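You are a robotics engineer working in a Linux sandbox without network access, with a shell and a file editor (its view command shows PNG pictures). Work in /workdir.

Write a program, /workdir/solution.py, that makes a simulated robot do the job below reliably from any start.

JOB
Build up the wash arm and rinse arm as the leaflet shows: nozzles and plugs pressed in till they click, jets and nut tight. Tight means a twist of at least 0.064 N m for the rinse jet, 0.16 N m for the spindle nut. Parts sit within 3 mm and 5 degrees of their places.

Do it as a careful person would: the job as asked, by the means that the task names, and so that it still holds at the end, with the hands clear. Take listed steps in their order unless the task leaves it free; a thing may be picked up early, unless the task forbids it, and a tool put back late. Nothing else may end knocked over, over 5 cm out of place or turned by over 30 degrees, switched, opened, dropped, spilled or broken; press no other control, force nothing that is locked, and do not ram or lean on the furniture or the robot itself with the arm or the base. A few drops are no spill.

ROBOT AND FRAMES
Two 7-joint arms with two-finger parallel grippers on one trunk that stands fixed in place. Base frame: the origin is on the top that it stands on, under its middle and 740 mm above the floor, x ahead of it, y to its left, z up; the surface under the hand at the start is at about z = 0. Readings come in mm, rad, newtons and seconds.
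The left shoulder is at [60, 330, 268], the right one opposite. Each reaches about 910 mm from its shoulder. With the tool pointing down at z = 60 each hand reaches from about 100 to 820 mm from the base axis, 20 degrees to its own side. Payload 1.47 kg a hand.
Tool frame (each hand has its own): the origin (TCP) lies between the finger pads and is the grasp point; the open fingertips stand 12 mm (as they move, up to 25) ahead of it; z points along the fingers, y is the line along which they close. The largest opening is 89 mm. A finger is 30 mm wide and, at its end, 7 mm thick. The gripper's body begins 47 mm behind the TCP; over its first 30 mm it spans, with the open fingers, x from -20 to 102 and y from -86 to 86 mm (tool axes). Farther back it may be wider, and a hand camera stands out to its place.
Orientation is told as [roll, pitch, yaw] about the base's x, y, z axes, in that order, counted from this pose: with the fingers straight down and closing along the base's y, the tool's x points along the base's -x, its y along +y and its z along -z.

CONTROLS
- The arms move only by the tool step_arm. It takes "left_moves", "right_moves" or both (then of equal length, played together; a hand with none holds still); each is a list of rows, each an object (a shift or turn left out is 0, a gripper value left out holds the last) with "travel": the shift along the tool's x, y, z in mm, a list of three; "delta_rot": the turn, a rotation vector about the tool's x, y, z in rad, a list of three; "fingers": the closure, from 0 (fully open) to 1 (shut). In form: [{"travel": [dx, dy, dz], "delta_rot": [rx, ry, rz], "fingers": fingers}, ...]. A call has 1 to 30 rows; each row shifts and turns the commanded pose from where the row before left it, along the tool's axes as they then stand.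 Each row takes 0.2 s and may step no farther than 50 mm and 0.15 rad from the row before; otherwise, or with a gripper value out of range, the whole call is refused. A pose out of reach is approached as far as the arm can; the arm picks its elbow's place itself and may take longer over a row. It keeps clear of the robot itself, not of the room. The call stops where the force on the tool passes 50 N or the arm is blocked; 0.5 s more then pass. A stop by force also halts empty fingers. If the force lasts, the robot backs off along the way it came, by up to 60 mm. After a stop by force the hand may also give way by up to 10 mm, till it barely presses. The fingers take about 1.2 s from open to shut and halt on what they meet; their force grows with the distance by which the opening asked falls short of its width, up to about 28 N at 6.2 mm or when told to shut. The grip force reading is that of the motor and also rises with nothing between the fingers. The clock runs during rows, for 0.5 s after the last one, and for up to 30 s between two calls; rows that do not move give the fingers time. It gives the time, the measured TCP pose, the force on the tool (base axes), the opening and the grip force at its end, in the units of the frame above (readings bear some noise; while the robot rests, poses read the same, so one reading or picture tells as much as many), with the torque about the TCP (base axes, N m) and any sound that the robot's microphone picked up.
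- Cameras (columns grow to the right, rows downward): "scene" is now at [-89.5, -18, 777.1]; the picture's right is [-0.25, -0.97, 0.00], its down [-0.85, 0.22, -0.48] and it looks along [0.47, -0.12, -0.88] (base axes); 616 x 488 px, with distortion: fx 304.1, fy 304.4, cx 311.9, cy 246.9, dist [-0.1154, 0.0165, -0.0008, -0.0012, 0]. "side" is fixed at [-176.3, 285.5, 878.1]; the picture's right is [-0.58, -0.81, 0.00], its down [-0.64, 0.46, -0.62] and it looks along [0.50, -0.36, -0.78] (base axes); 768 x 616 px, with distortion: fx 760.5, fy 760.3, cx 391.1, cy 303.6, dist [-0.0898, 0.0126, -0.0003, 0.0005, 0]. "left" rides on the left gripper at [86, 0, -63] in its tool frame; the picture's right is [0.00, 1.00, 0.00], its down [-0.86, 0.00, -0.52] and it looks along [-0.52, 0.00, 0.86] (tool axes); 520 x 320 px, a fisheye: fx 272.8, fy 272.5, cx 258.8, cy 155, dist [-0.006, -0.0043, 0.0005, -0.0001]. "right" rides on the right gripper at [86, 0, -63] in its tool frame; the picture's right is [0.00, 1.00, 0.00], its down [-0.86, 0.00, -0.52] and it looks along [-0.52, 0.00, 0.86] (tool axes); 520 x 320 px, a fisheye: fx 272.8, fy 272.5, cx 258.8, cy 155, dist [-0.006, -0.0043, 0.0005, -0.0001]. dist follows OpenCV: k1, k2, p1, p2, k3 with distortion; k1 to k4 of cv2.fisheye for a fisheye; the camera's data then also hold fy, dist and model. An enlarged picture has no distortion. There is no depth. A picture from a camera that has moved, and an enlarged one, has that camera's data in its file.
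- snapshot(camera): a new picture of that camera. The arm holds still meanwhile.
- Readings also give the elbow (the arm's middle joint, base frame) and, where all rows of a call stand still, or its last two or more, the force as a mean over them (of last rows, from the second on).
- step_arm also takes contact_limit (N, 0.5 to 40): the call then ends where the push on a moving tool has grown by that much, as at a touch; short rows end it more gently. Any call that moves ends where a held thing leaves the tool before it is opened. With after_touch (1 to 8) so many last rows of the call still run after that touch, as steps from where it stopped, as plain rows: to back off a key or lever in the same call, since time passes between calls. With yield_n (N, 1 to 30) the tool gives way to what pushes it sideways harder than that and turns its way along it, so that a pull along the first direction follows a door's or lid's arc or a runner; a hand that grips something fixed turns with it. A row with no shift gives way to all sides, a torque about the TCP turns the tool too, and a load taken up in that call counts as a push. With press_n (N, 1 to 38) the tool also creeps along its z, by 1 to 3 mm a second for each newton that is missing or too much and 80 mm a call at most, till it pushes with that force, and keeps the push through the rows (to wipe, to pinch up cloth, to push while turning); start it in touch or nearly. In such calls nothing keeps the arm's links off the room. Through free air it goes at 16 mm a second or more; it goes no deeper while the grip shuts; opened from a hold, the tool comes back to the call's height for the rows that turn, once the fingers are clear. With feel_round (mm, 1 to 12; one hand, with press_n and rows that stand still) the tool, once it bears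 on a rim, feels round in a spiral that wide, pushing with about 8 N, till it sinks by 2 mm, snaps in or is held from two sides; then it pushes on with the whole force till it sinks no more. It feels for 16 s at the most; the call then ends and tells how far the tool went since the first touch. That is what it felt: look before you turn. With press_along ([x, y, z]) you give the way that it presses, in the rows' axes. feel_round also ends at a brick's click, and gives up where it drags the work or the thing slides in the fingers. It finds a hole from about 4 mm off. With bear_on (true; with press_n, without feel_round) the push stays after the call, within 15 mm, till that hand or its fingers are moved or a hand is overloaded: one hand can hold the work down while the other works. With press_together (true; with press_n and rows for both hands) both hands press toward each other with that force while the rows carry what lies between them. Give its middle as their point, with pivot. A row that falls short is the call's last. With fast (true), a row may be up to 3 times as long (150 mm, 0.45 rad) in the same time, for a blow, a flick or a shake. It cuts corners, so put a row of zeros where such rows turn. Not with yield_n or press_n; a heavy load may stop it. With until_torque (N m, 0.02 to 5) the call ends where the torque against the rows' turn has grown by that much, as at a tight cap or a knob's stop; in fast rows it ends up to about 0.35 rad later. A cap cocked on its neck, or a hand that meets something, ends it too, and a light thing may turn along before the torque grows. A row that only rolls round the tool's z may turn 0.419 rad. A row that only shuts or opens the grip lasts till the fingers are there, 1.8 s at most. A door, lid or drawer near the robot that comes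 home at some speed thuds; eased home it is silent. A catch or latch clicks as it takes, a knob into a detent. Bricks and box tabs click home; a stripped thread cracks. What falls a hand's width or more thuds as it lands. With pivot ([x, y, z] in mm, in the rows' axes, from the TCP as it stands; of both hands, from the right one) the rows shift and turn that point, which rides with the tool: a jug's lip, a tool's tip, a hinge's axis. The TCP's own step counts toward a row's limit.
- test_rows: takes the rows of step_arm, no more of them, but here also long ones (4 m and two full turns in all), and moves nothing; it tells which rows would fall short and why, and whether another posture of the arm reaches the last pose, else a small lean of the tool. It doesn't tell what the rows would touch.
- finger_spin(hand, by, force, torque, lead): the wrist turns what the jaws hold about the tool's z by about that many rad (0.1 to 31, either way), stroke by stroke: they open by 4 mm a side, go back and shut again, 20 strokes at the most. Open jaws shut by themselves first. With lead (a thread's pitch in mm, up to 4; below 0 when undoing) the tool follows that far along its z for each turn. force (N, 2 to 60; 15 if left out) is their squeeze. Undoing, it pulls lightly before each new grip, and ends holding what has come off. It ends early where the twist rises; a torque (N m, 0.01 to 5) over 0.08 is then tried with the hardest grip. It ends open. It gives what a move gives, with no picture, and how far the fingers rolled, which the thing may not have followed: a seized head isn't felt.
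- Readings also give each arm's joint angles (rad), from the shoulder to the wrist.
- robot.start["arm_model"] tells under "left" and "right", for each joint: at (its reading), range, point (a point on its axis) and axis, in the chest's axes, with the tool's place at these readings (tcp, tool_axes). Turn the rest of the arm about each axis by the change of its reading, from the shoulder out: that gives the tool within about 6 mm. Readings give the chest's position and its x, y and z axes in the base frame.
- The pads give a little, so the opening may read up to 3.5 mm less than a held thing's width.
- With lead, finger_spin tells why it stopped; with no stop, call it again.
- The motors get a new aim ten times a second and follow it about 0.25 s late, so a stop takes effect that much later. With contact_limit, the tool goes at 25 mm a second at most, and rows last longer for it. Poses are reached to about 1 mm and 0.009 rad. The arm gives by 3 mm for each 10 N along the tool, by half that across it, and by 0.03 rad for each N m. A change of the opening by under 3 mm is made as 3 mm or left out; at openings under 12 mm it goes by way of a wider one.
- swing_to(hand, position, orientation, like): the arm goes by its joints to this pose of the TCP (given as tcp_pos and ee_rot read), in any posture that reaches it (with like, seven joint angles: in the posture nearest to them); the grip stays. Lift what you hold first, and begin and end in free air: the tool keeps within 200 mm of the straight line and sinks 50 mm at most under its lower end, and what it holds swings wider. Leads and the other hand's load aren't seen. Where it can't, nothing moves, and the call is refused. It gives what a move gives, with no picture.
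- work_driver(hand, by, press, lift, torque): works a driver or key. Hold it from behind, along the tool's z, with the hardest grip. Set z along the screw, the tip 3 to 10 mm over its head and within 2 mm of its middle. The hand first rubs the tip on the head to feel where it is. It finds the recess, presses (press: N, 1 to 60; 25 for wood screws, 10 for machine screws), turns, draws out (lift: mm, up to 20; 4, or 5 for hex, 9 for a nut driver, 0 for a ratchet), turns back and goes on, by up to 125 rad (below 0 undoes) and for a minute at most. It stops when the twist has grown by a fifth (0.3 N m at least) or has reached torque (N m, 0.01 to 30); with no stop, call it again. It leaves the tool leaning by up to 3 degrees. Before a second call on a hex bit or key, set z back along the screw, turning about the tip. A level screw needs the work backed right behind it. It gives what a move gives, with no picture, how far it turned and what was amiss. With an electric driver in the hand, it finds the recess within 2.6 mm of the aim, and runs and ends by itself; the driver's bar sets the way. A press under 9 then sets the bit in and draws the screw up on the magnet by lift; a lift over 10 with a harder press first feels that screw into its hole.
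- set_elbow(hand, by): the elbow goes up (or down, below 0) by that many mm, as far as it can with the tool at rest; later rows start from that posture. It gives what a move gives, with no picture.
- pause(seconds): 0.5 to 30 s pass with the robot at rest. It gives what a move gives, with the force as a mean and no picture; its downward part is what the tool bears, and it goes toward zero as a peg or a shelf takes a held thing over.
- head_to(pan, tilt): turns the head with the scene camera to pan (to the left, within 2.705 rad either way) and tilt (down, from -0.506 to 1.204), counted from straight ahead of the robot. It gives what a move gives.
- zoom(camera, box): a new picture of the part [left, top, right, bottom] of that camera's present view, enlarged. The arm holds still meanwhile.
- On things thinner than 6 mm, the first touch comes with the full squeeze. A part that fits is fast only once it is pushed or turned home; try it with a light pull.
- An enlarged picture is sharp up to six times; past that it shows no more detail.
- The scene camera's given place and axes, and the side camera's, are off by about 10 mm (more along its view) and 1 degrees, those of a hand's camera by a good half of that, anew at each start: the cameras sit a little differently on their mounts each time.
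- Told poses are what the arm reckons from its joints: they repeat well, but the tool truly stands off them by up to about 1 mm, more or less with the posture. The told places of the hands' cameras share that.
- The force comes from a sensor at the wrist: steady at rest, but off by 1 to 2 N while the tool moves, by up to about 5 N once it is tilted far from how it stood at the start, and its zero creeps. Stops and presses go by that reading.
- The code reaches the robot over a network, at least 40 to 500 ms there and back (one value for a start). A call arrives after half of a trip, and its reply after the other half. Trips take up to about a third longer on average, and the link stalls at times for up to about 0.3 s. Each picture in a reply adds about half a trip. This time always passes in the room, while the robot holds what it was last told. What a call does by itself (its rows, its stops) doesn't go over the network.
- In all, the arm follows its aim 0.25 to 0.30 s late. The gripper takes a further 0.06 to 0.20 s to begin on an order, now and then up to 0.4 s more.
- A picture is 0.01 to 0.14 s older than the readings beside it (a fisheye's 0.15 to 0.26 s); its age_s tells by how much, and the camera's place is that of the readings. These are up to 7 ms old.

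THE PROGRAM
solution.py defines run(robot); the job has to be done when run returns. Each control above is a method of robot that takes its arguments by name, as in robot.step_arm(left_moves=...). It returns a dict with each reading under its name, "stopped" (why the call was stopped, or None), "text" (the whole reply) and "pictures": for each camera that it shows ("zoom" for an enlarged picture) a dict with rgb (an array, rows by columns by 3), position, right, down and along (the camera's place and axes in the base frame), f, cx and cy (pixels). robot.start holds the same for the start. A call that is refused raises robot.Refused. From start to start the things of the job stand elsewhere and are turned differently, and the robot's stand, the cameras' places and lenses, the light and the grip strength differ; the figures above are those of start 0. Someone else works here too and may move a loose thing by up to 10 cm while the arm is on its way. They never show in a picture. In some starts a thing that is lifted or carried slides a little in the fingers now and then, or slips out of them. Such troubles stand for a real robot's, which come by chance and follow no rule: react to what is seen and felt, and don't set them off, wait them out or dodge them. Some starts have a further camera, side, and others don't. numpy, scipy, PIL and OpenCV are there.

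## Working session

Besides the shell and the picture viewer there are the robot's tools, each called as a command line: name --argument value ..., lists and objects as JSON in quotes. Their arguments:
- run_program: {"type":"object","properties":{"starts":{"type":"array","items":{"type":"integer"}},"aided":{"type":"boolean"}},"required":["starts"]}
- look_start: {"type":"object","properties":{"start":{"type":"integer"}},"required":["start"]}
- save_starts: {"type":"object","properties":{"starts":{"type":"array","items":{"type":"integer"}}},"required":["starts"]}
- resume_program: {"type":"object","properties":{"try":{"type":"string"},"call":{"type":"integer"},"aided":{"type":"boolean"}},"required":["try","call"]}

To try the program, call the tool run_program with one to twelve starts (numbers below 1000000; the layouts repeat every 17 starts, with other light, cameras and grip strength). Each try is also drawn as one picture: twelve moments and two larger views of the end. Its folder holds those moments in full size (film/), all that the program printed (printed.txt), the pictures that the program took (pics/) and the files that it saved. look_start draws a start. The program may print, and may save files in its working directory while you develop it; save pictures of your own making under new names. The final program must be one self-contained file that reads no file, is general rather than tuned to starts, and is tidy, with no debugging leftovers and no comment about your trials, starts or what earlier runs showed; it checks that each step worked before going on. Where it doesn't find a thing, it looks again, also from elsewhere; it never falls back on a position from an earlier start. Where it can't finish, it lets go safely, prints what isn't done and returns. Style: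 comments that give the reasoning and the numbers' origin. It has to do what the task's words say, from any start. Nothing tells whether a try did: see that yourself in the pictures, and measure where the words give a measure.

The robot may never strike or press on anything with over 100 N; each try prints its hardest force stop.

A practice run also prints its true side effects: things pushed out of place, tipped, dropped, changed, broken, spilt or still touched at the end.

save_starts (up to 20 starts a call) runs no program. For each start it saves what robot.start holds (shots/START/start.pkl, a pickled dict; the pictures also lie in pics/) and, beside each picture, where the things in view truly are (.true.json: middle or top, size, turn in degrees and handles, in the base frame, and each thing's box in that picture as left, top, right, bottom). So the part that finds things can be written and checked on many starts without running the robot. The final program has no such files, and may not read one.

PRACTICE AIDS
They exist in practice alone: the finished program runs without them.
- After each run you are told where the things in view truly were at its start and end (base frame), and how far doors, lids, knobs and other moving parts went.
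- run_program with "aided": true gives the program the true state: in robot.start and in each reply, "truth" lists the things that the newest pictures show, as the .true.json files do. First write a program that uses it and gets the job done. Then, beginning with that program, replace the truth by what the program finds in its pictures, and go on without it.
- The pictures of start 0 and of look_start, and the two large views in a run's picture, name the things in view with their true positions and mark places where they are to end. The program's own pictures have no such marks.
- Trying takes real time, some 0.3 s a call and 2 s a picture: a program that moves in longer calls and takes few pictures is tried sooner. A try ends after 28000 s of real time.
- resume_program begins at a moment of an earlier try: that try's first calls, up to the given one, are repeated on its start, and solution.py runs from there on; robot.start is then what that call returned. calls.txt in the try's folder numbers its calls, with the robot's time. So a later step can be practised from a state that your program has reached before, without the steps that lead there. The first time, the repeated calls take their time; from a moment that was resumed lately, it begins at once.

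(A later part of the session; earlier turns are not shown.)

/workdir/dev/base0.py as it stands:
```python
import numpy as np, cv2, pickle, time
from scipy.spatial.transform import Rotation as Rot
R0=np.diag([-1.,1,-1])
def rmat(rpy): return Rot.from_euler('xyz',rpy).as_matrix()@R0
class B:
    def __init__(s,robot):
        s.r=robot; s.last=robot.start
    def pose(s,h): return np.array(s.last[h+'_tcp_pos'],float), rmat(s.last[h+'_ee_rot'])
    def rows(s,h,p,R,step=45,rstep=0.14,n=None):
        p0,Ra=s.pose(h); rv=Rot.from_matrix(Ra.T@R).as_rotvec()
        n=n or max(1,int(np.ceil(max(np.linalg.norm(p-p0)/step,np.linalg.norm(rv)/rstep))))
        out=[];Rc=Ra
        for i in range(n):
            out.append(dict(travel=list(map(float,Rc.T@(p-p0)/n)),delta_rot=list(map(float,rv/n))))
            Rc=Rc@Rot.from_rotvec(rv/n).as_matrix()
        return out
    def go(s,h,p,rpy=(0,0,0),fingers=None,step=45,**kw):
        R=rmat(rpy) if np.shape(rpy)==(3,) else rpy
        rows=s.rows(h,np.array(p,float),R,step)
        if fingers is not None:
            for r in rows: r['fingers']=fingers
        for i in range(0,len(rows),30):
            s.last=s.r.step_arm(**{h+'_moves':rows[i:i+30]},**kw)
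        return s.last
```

View /tmp/a.png

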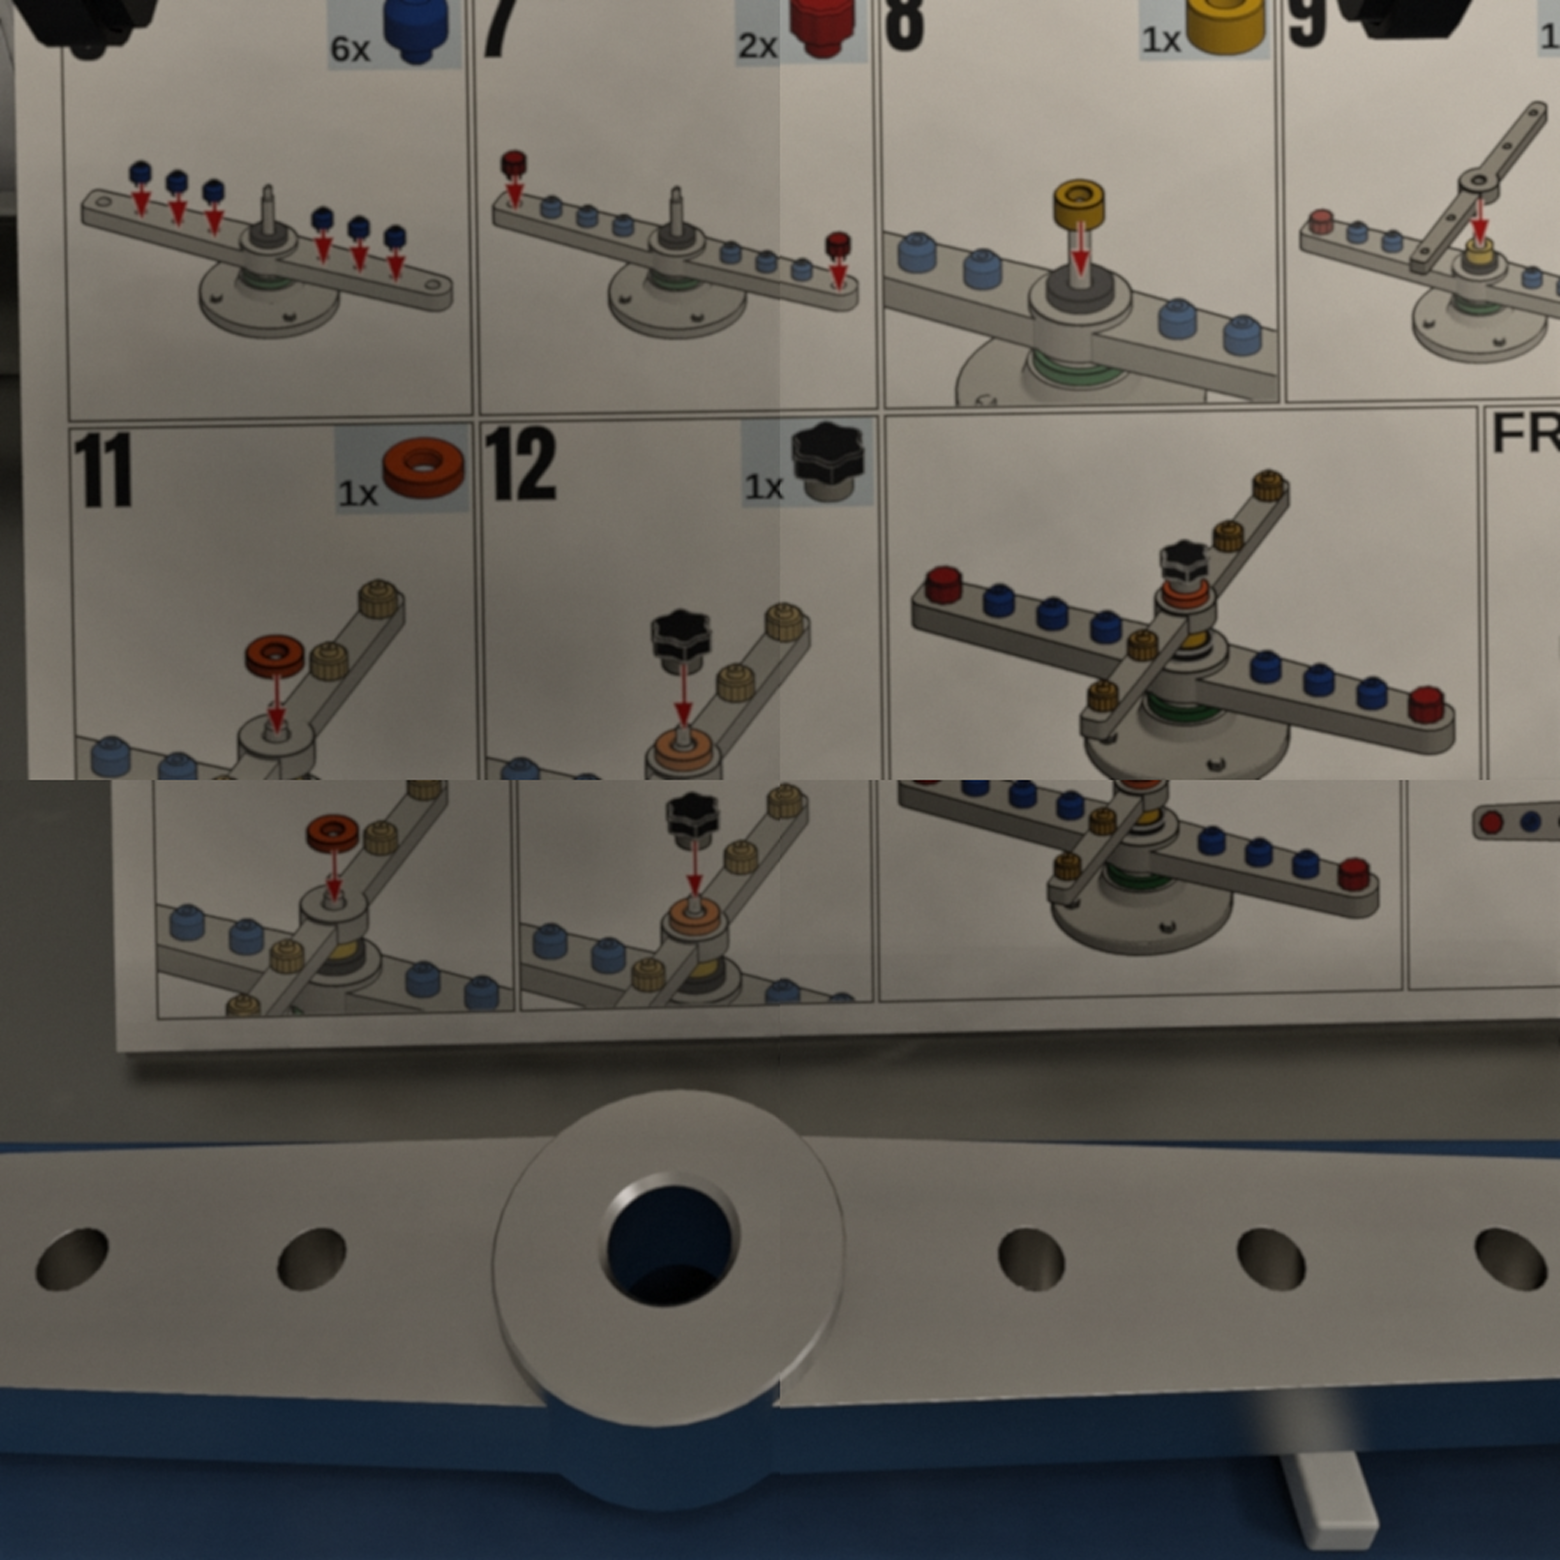

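View /tmp/b.png

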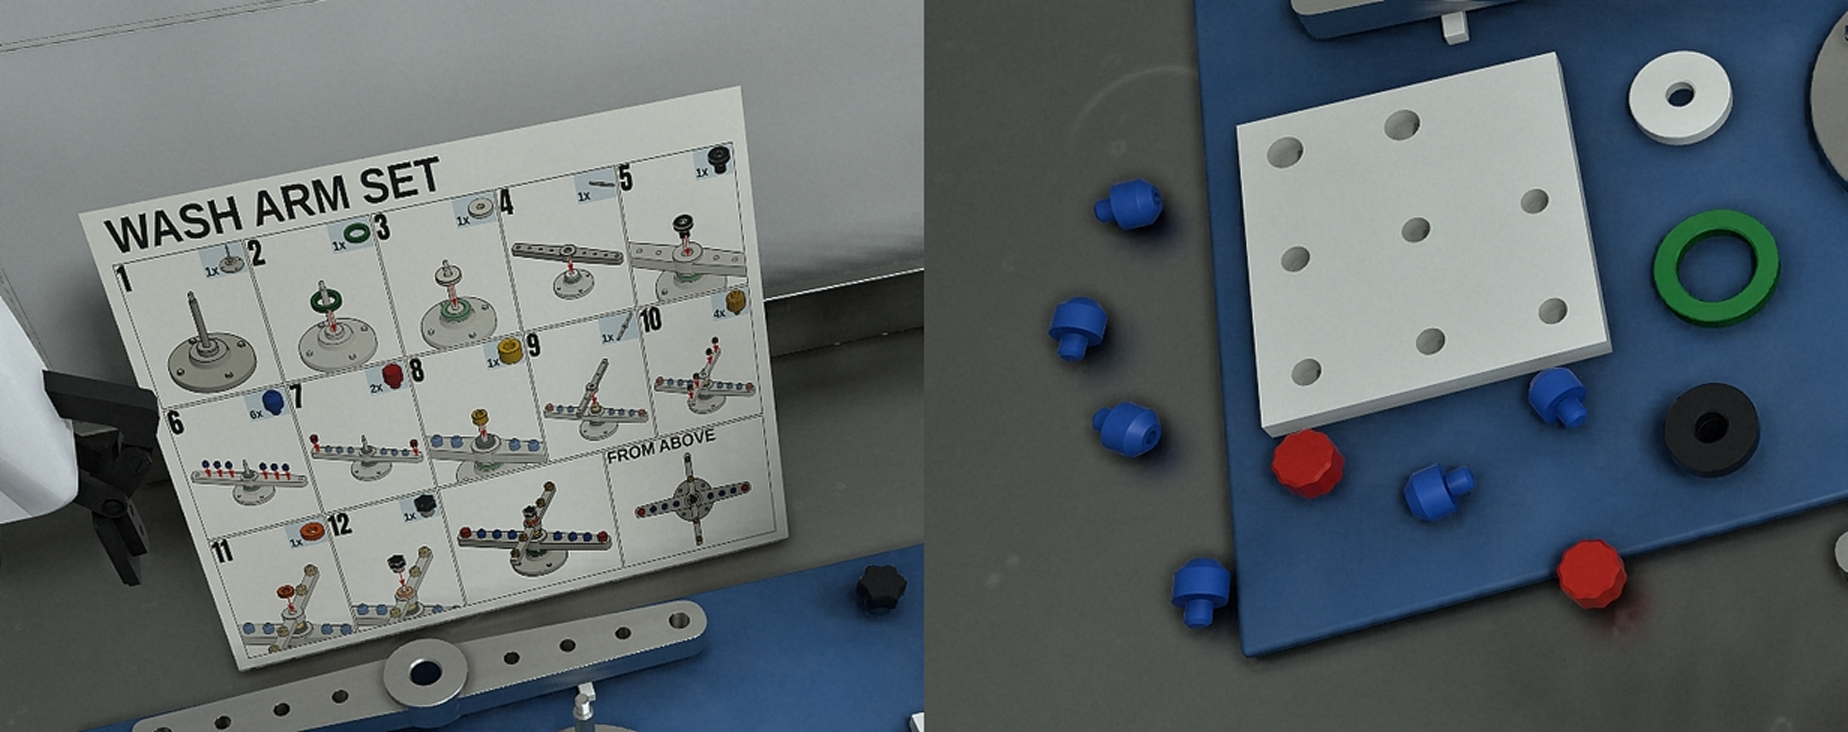

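```bash
cd /workdir; cat dev/base0.py > solution.py; cat >> solution.py <<'E'
def run(robot):
    b=B(robot)
    for pan,tilt in ((0.9,0.5),(1.57,0.3),(1.57,1.0),(0,0.3),(-0.9,0.7),(-1.57,0.9),(2.4,0.6),(0.6,-0.3)):
        r=robot.head_to(pan=pan,tilt=tilt)
        print(r['pictures'].keys())
        if 'scene' not in r['pictures']: r=robot.snapshot(camera='scene')
        print(pan,tilt,r['pictures']['scene']['position'])
E
```

```text
(no output)
```

run_program --starts '[0,5]'

```text
start 0: the program ran to its end; ended at 19 s after 16 calls; force stops 0; side effects: none; picture: runs/003_start0/film.png
truly, at the start (base frame, mm): arm manifold middle [370.0, -100.0, 77.0], turned -90.0 degrees; seal ring middle [315.0, 25.0, 12.0], turned 90.0 degrees; thrust washer middle [405.0, 25.0, 12.0], turned 90.0 degrees; wash arm middle [496.0, -14.0, 29.0], turned -90.0 degrees; bearing bush middle [232.0, 39.0, 24.0], turned 179.0 degrees; spacer sleeve middle [234.0, -116.0, 16.0], turned -29.0 degrees; rinse arm middle [178.0, -152.0, 9.0], turned 92.0 degrees; top washer middle [294.0, -523.0, 4.0], turned -58.0 degrees; wash nozzle middle [229.0, 252.0, 11.0], turned 171.0 degrees; wash nozzle middle [243.0, 152.0, 19.0], turned 9.0 degrees; wash nozzle middle [269.0, 99.0, 19.0], turned -69.0 degrees; wash nozzle middle [310.0, 279.0, 11.0], turned 55.0 degrees; wash nozzle middle [362.0, 297.0, 11.0], turned 164.0 degrees; wash nozzle middle [418.0, 273.0, 11.0], turned 90.0 degrees; end plug middle [192.0, 98.0, 13.0], turned -68.0 degrees; end plug middle [266.0, 201.0, 21.0], turned -86.0 degrees
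truly, at the end (base frame, mm): arm manifold middle [370.0, -100.0, 77.0], turned -90.0 degrees; seal ring middle [315.0, 25.0, 12.0], turned 90.0 degrees; thrust washer middle [405.0, 25.0, 12.0], turned 90.0 degrees; wash arm middle [496.0, -14.0, 29.0], turned -90.0 degrees; bearing bush middle [232.0, 39.0, 24.0], turned 179.0 degrees; spacer sleeve middle [234.0, -116.0, 16.0], turned -29.0 degrees; rinse arm middle [178.0, -152.0, 9.0], turned 92.0 degrees; top washer middle [294.0, -523.0, 4.0], turned -58.0 degrees; wash nozzle middle [229.0, 252.0, 11.0], turned 171.0 degrees; wash nozzle middle [243.0, 152.0, 19.0], turned 9.0 degrees; wash nozzle middle [269.0, 99.0, 19.0], turned -69.0 degrees; wash nozzle middle [310.0, 279.0, 11.0], turned 55.0 degrees; wash nozzle middle [362.0, 297.0, 11.0], turned 164.0 degrees; wash nozzle middle [418.0, 273.0, 11.0], turned 90.0 degrees; end plug middle [192.0, 98.0, 13.0], turned -68.0 degrees; end plug middle [266.0, 201.0, 21.0], turned -86.0 degrees
dict_keys([])
0.9 0.5 [-95.2  81.6 828.6]
dict_keys([])
1.57 0.3 [-159.7  107.8  849.6]
dict_keys([])
1.57 1.0 [-160.    77.8  782. ]
dict_keys([])
0 0.3 [-5.220e+01 -1.000e-01  8.498e+02]
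dict_keys([])
-0.9 0.7 [-99.9 -75.5 808.5]
dict_keys([])
-1.57 0.9 [-160.   -84.8  790.1]
dict_keys([])
2.4 0.6 [-234.2   68.3  818.2]
dict_keys([])
0.6 -0.3 [-83.2  52.6 912. ]

start 5: the program ran to its end; ended at 23 s after 16 calls; force stops 0; side effects: none; picture: runs/003_start5/film.png
truly, at the start (base frame, mm): arm manifold middle [370.0, 50.0, 77.0], turned -90.0 degrees; seal ring middle [333.0, 184.0, 12.0], turned -157.0 degrees; thrust washer middle [405.0, 175.0, 12.0], turned 90.0 degrees; wash arm middle [495.0, 150.0, 29.0], turned -90.0 degrees; bearing bush middle [378.0, -78.0, 24.0], turned 22.0 degrees; spacer sleeve middle [255.0, -65.0, 16.0], turned 121.0 degrees; rinse arm middle [226.0, 157.0, 22.0], turned 103.0 degrees; top washer middle [202.0, -167.0, 12.0], turned 149.0 degrees; wash nozzle middle [319.0, 423.0, 11.0], turned 107.0 degrees; wash nozzle middle [310.0, 298.0, 23.0], turned 90.0 degrees; wash nozzle middle [372.0, 443.0, 11.0], turned 61.0 degrees; wash nozzle middle [256.0, 384.0, 18.0], turned -53.0 degrees; wash nozzle middle [311.0, 383.0, 18.0], turned -71.0 degrees; wash nozzle middle [365.0, 246.0, 23.0], turned 90.0 degrees; end plug middle [427.0, 410.0, 13.0], turned -116.0 degrees; end plug middle [420.0, 298.0, 23.0], turned 90.0 degrees
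truly, at the end (base frame, mm): arm manifold middle [370.0, 50.0, 77.0], turned -90.0 degrees; seal ring middle [333.0, 184.0, 12.0], turned -157.0 degrees; thrust washer middle [405.0, 175.0, 12.0], turned 90.0 degrees; wash arm middle [495.0, 150.0, 29.0], turned -90.0 degrees; bearing bush middle [378.0, -78.0, 24.0], turned 22.0 degrees; spacer sleeve middle [255.0, -65.0, 16.0], turned 121.0 degrees; rinse arm middle [226.0, 157.0, 22.0], turned 103.0 degrees; top washer middle [202.0, -167.0, 12.0], turned 149.0 degrees; wash nozzle middle [319.0, 423.0, 11.0], turned 107.0 degrees; wash nozzle middle [310.0, 298.0, 23.0], turned 90.0 degrees; wash nozzle middle [372.0, 443.0, 11.0], turned 61.0 degrees; wash nozzle middle [256.0, 384.0, 18.0], turned -53.0 degrees; wash nozzle middle [311.0, 383.0, 18.0], turned -71.0 degrees; wash nozzle middle [365.0, 246.0, 23.0], turned 90.0 degrees; end plug middle [427.0, 410.0, 13.0], turned -116.0 degrees; end plug middle [420.0, 298.0, 23.0], turned 90.0 degrees
dict_keys([])
0.9 0.5 [-95.2  81.7 828.5]
dict_keys([])
1.57 0.3 [-159.9  107.8  849.8]
dict_keys([])
1.57 1.0 [-159.9   77.8  782. ]
dict_keys([])
0 0.3 [-52.2  -0.  849.7]
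dict_keys([])
-0.9 0.7 [-100.1  -75.6  808.4]
dict_keys([])
-1.57 0.9 [-160.   -84.8  790.1]
dict_keys([])
2.4 0.6 [-234.2   68.3  818.2]
dict_keys([])
0.6 -0.3 [-83.4  52.7 912.1]
```

```bash
cd /workdir; cat > dev/mos.py <<'E'
import cv2,numpy as np,sys,glob
def mosaic(files,out,cols=3,scale=1.0,label=True):
    ims=[]
    for f in files:
        im=cv2.imread(f) if isinstance(f,str) else f
        if scale!=1: im=cv2.resize(im,None,fx=scale,fy=scale,interpolation=cv2.INTER_AREA if scale<1 else cv2.INTER_CUBIC)
        if label and isinstance(f,str): cv2.putText(im,'/'.join(f.split('/')[-3::2])[:-4],(4,14),0,0.45,(0,255,255),1)
        ims.append(im)
    h=max(i.shape[0] for i in ims);w=max(i.shape[1] for i in ims)
    rows=(len(ims)+cols-1)//cols
    M=np.zeros((rows*h,cols*w,3),np.uint8)
    for k,i in enumerate(ims): M[k//cols*h:k//cols*h+i.shape[0],k%cols*w:k%cols*w+i.shape[1]]=i
    cv2.imwrite(out,M)
if __name__=='__main__':
    mosaic(sys.argv[4:],sys.argv[1],int(sys.argv[2]),float(sys.argv[3]))
E
python3 dev/mos.py /tmp/a.png 3 1 runs/003_start0/pics/0*[1-9]*_scene.png runs/003_start5/pics/002_scene.png
```

```text
(no output)
```

View /tmp/a.png

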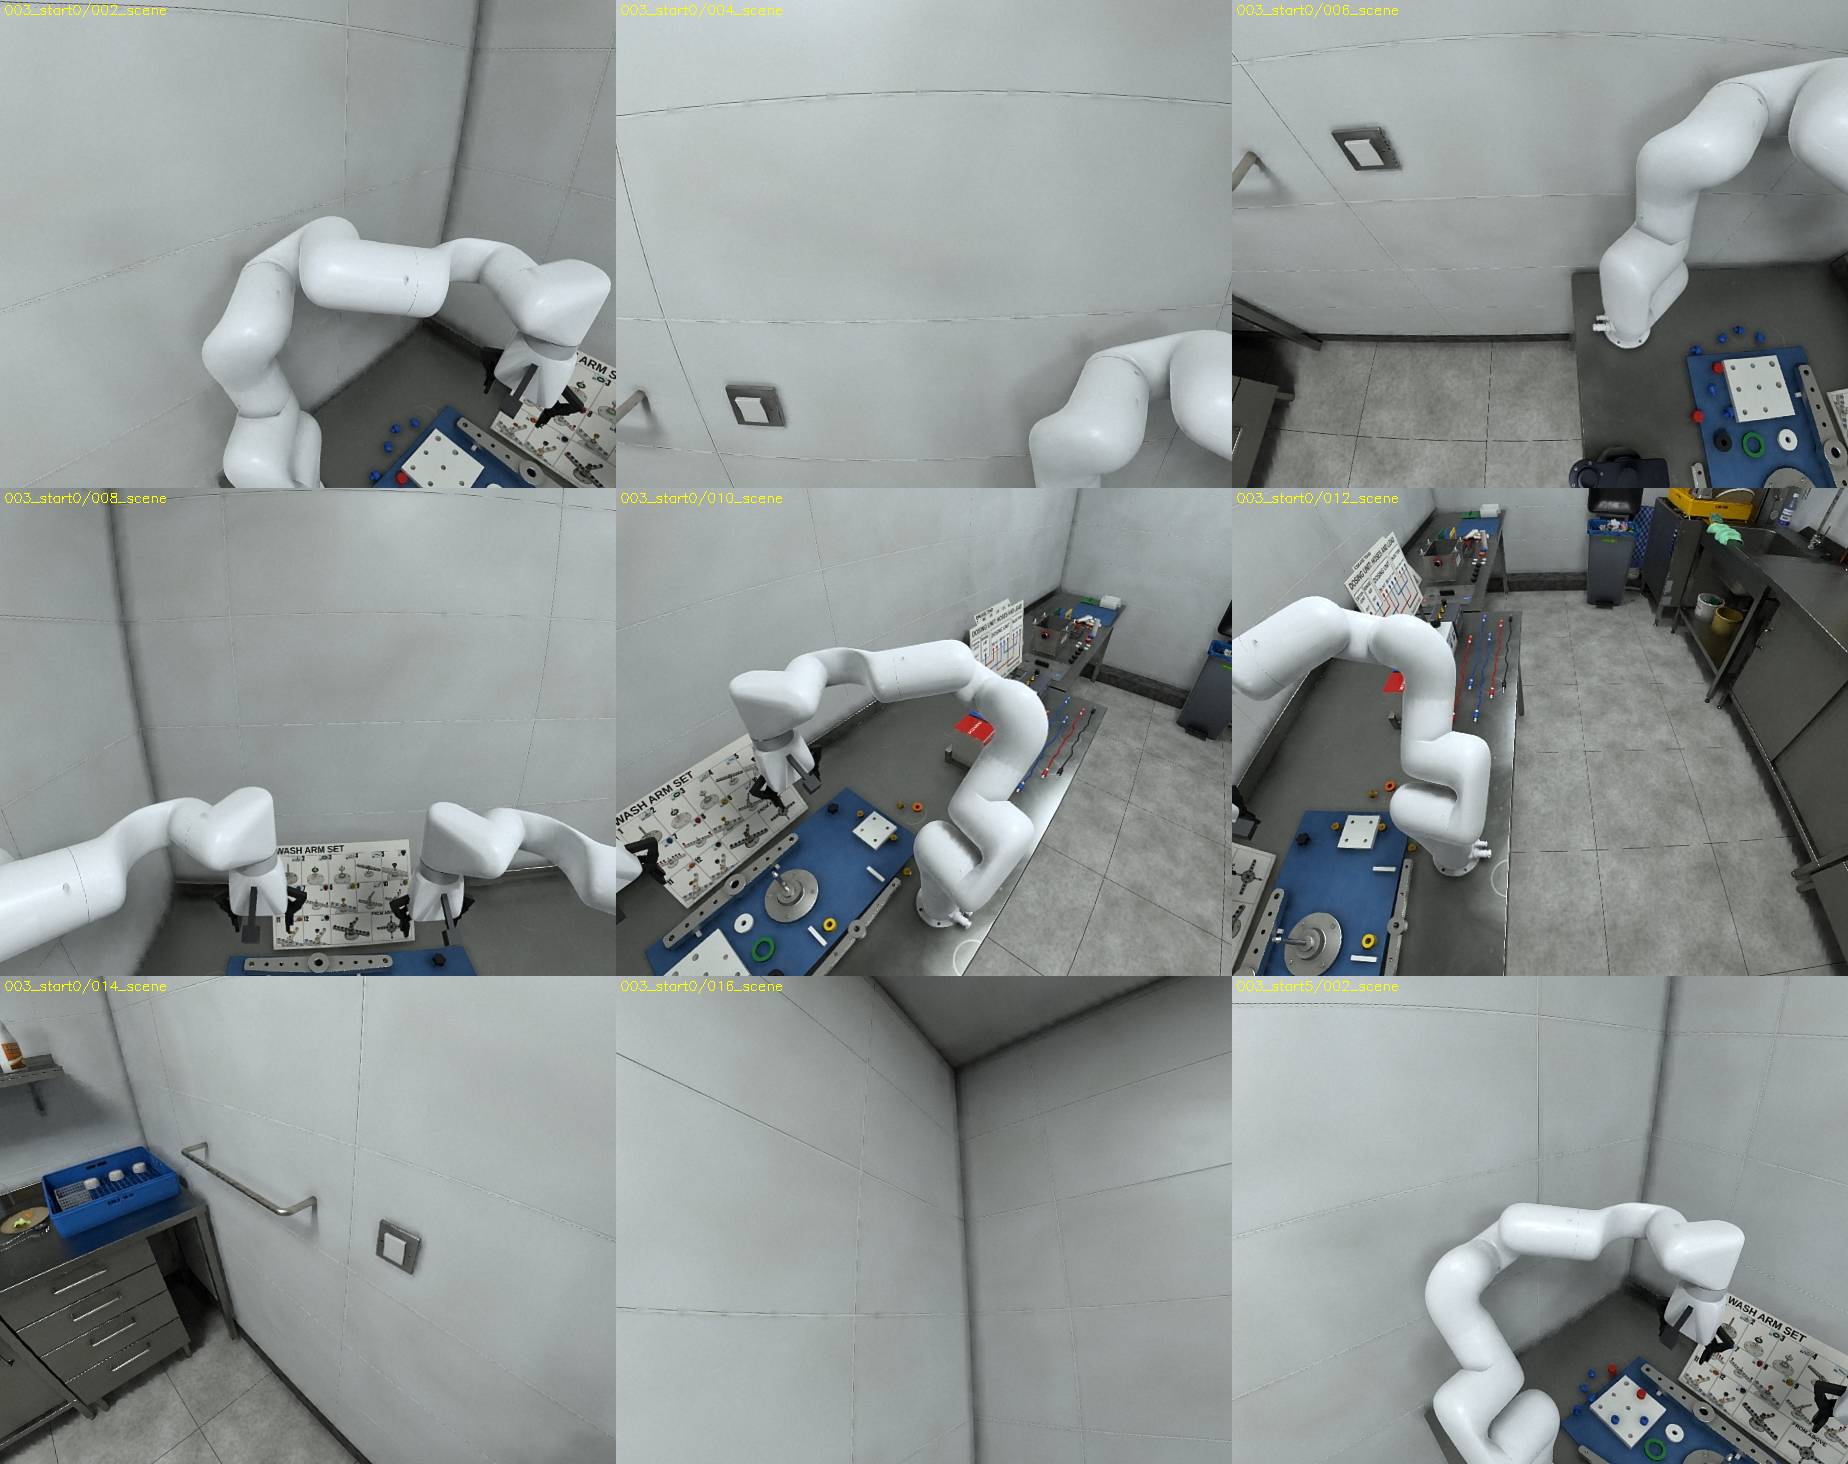

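```bash
cd /workdir; cat > dev/cam.py <<'E'
import numpy as np, cv2, json
def load(p):
    d=json.load(open(p[:-4]+'.json')); d={k:(np.array(v) if isinstance(v,list) else v) for k,v in d.items()}
    d['rgb']=cv2.imread(p)[...,::-1].copy(); return d
def ray(p,uv):
    uv=np.array(uv,float).reshape(-1,1,2)
    K=np.array([[p['f'],0,p['cx']],[0,p.get('fy',p['f']),p['cy']],[0,0,1]])
    if p.get('model')=='fisheye': n=cv2.fisheye.undistortPoints(uv,K,np.array(p['dist'])[:4])
    elif 'dist' in p: n=cv2.undistortPoints(uv,K,np.array(p['dist']))
    else: n=(uv-[p['cx'],p['cy']])/p['f']
    n=n.reshape(-1,2)
    return n[:,:1]*p['right']+n[:,1:]*p['down']+p['along']
def hit(p,uv,z=0):
    d=ray(p,uv); return p['position']+d*((z-p['position'][2])/d[:,2:])
E
cat > /tmp/t.py <<'E'
import sys; sys.path.insert(0,'dev')
from cam import *
for s in (0,5):
    p=load(f'runs/003_start{s}/pics/006_scene.png')
    g=p['rgb'].mean(2)
    for u in (350,500,540):
        col=g[150:330,u]; v=150+np.argmin(np.diff(cv2.GaussianBlur(col.reshape(-1,1),(1,5),0).ravel()))
        print(s,u,v,hit(p,[u,v]))
p=load('runs/003_start0/pics/002_scene.png'); print(hit(p,[425,318]))
p=load('runs/003_start5/pics/002_scene.png'); print(hit(p,[403,292]))
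E
python3 /tmp/t.py; python3 dev/mos.py /tmp/a.png 2 1.5 runs/003_start0/pics/006_scene.png runs/003_start5/pics/006_scene.png
```

```text
0 350 267 [[-47.98354671 508.52766812   0.        ]]
0 500 176 [[561.10902272 899.99319047   0.        ]]
0 540 260 [[568.38695699 528.29346762   0.        ]]
5 350 228 [[-40.95096766 649.0053227    0.        ]]
5 500 231 [[448.80314418 639.50184711   0.        ]]
5 540 231 [[595.94427498 640.62176767   0.        ]]
[[834.23049112 514.68297518   0.        ]]
[[903.07775577 692.00764895   0.        ]]
```

View /tmp/a.png

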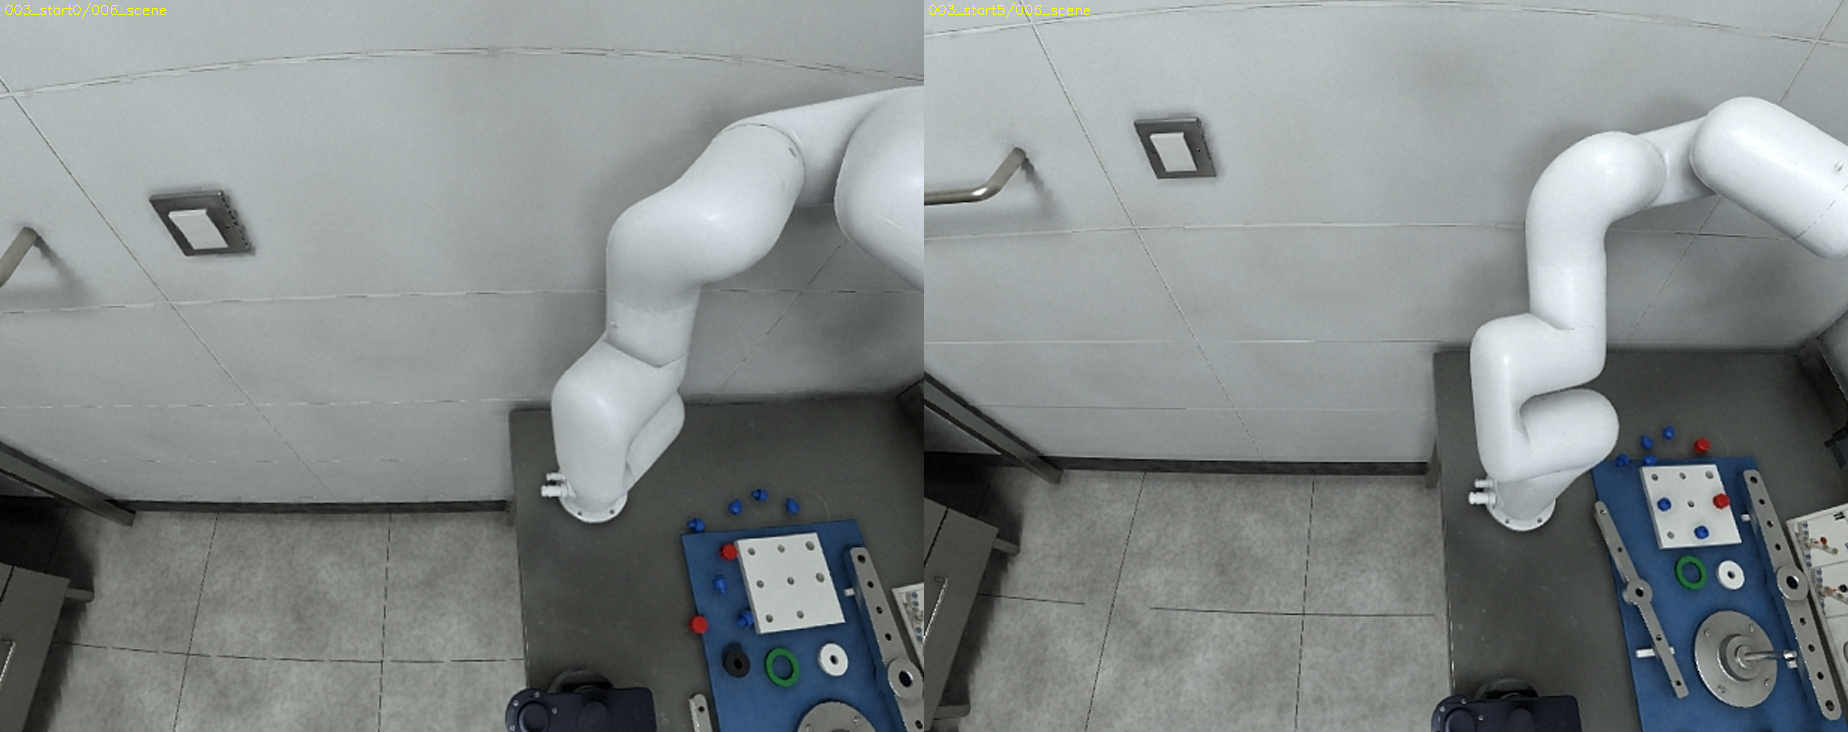

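```bash
cd /workdir; cat dev/base0.py > solution.py; cat >> solution.py <<'E'
def proj(p,X):
    d=np.array(X,float)-p['position']; c=np.array([d@p['right'],d@p['down'],d@p['along']])
    K=np.array([[p['f'],0,p['cx']],[0,p.get('fy',p['f']),p['cy']],[0,0,1]])
    return cv2.projectPoints(c.reshape(1,3),np.zeros(3),np.zeros(3),K,np.array(p['dist']))[0].ravel()
def run(robot):
    m=[t for t in robot.start['truth'] if t['name']=='arm manifold'][0]['centre']
    r=robot.head_to(pan=0,tilt=1.1)
    p=robot.snapshot(camera='scene')['pictures']['scene']
    for dx,dy in ((-50,310),(-80,0),(-30,-300)):
        u,v=proj(p,[m[0]+dx,m[1]+dy,10])
        robot.zoom(camera='scene',box=[int(u-75),int(v-60),int(u+75),int(v+60)])
E
```

```text
(no output)
```

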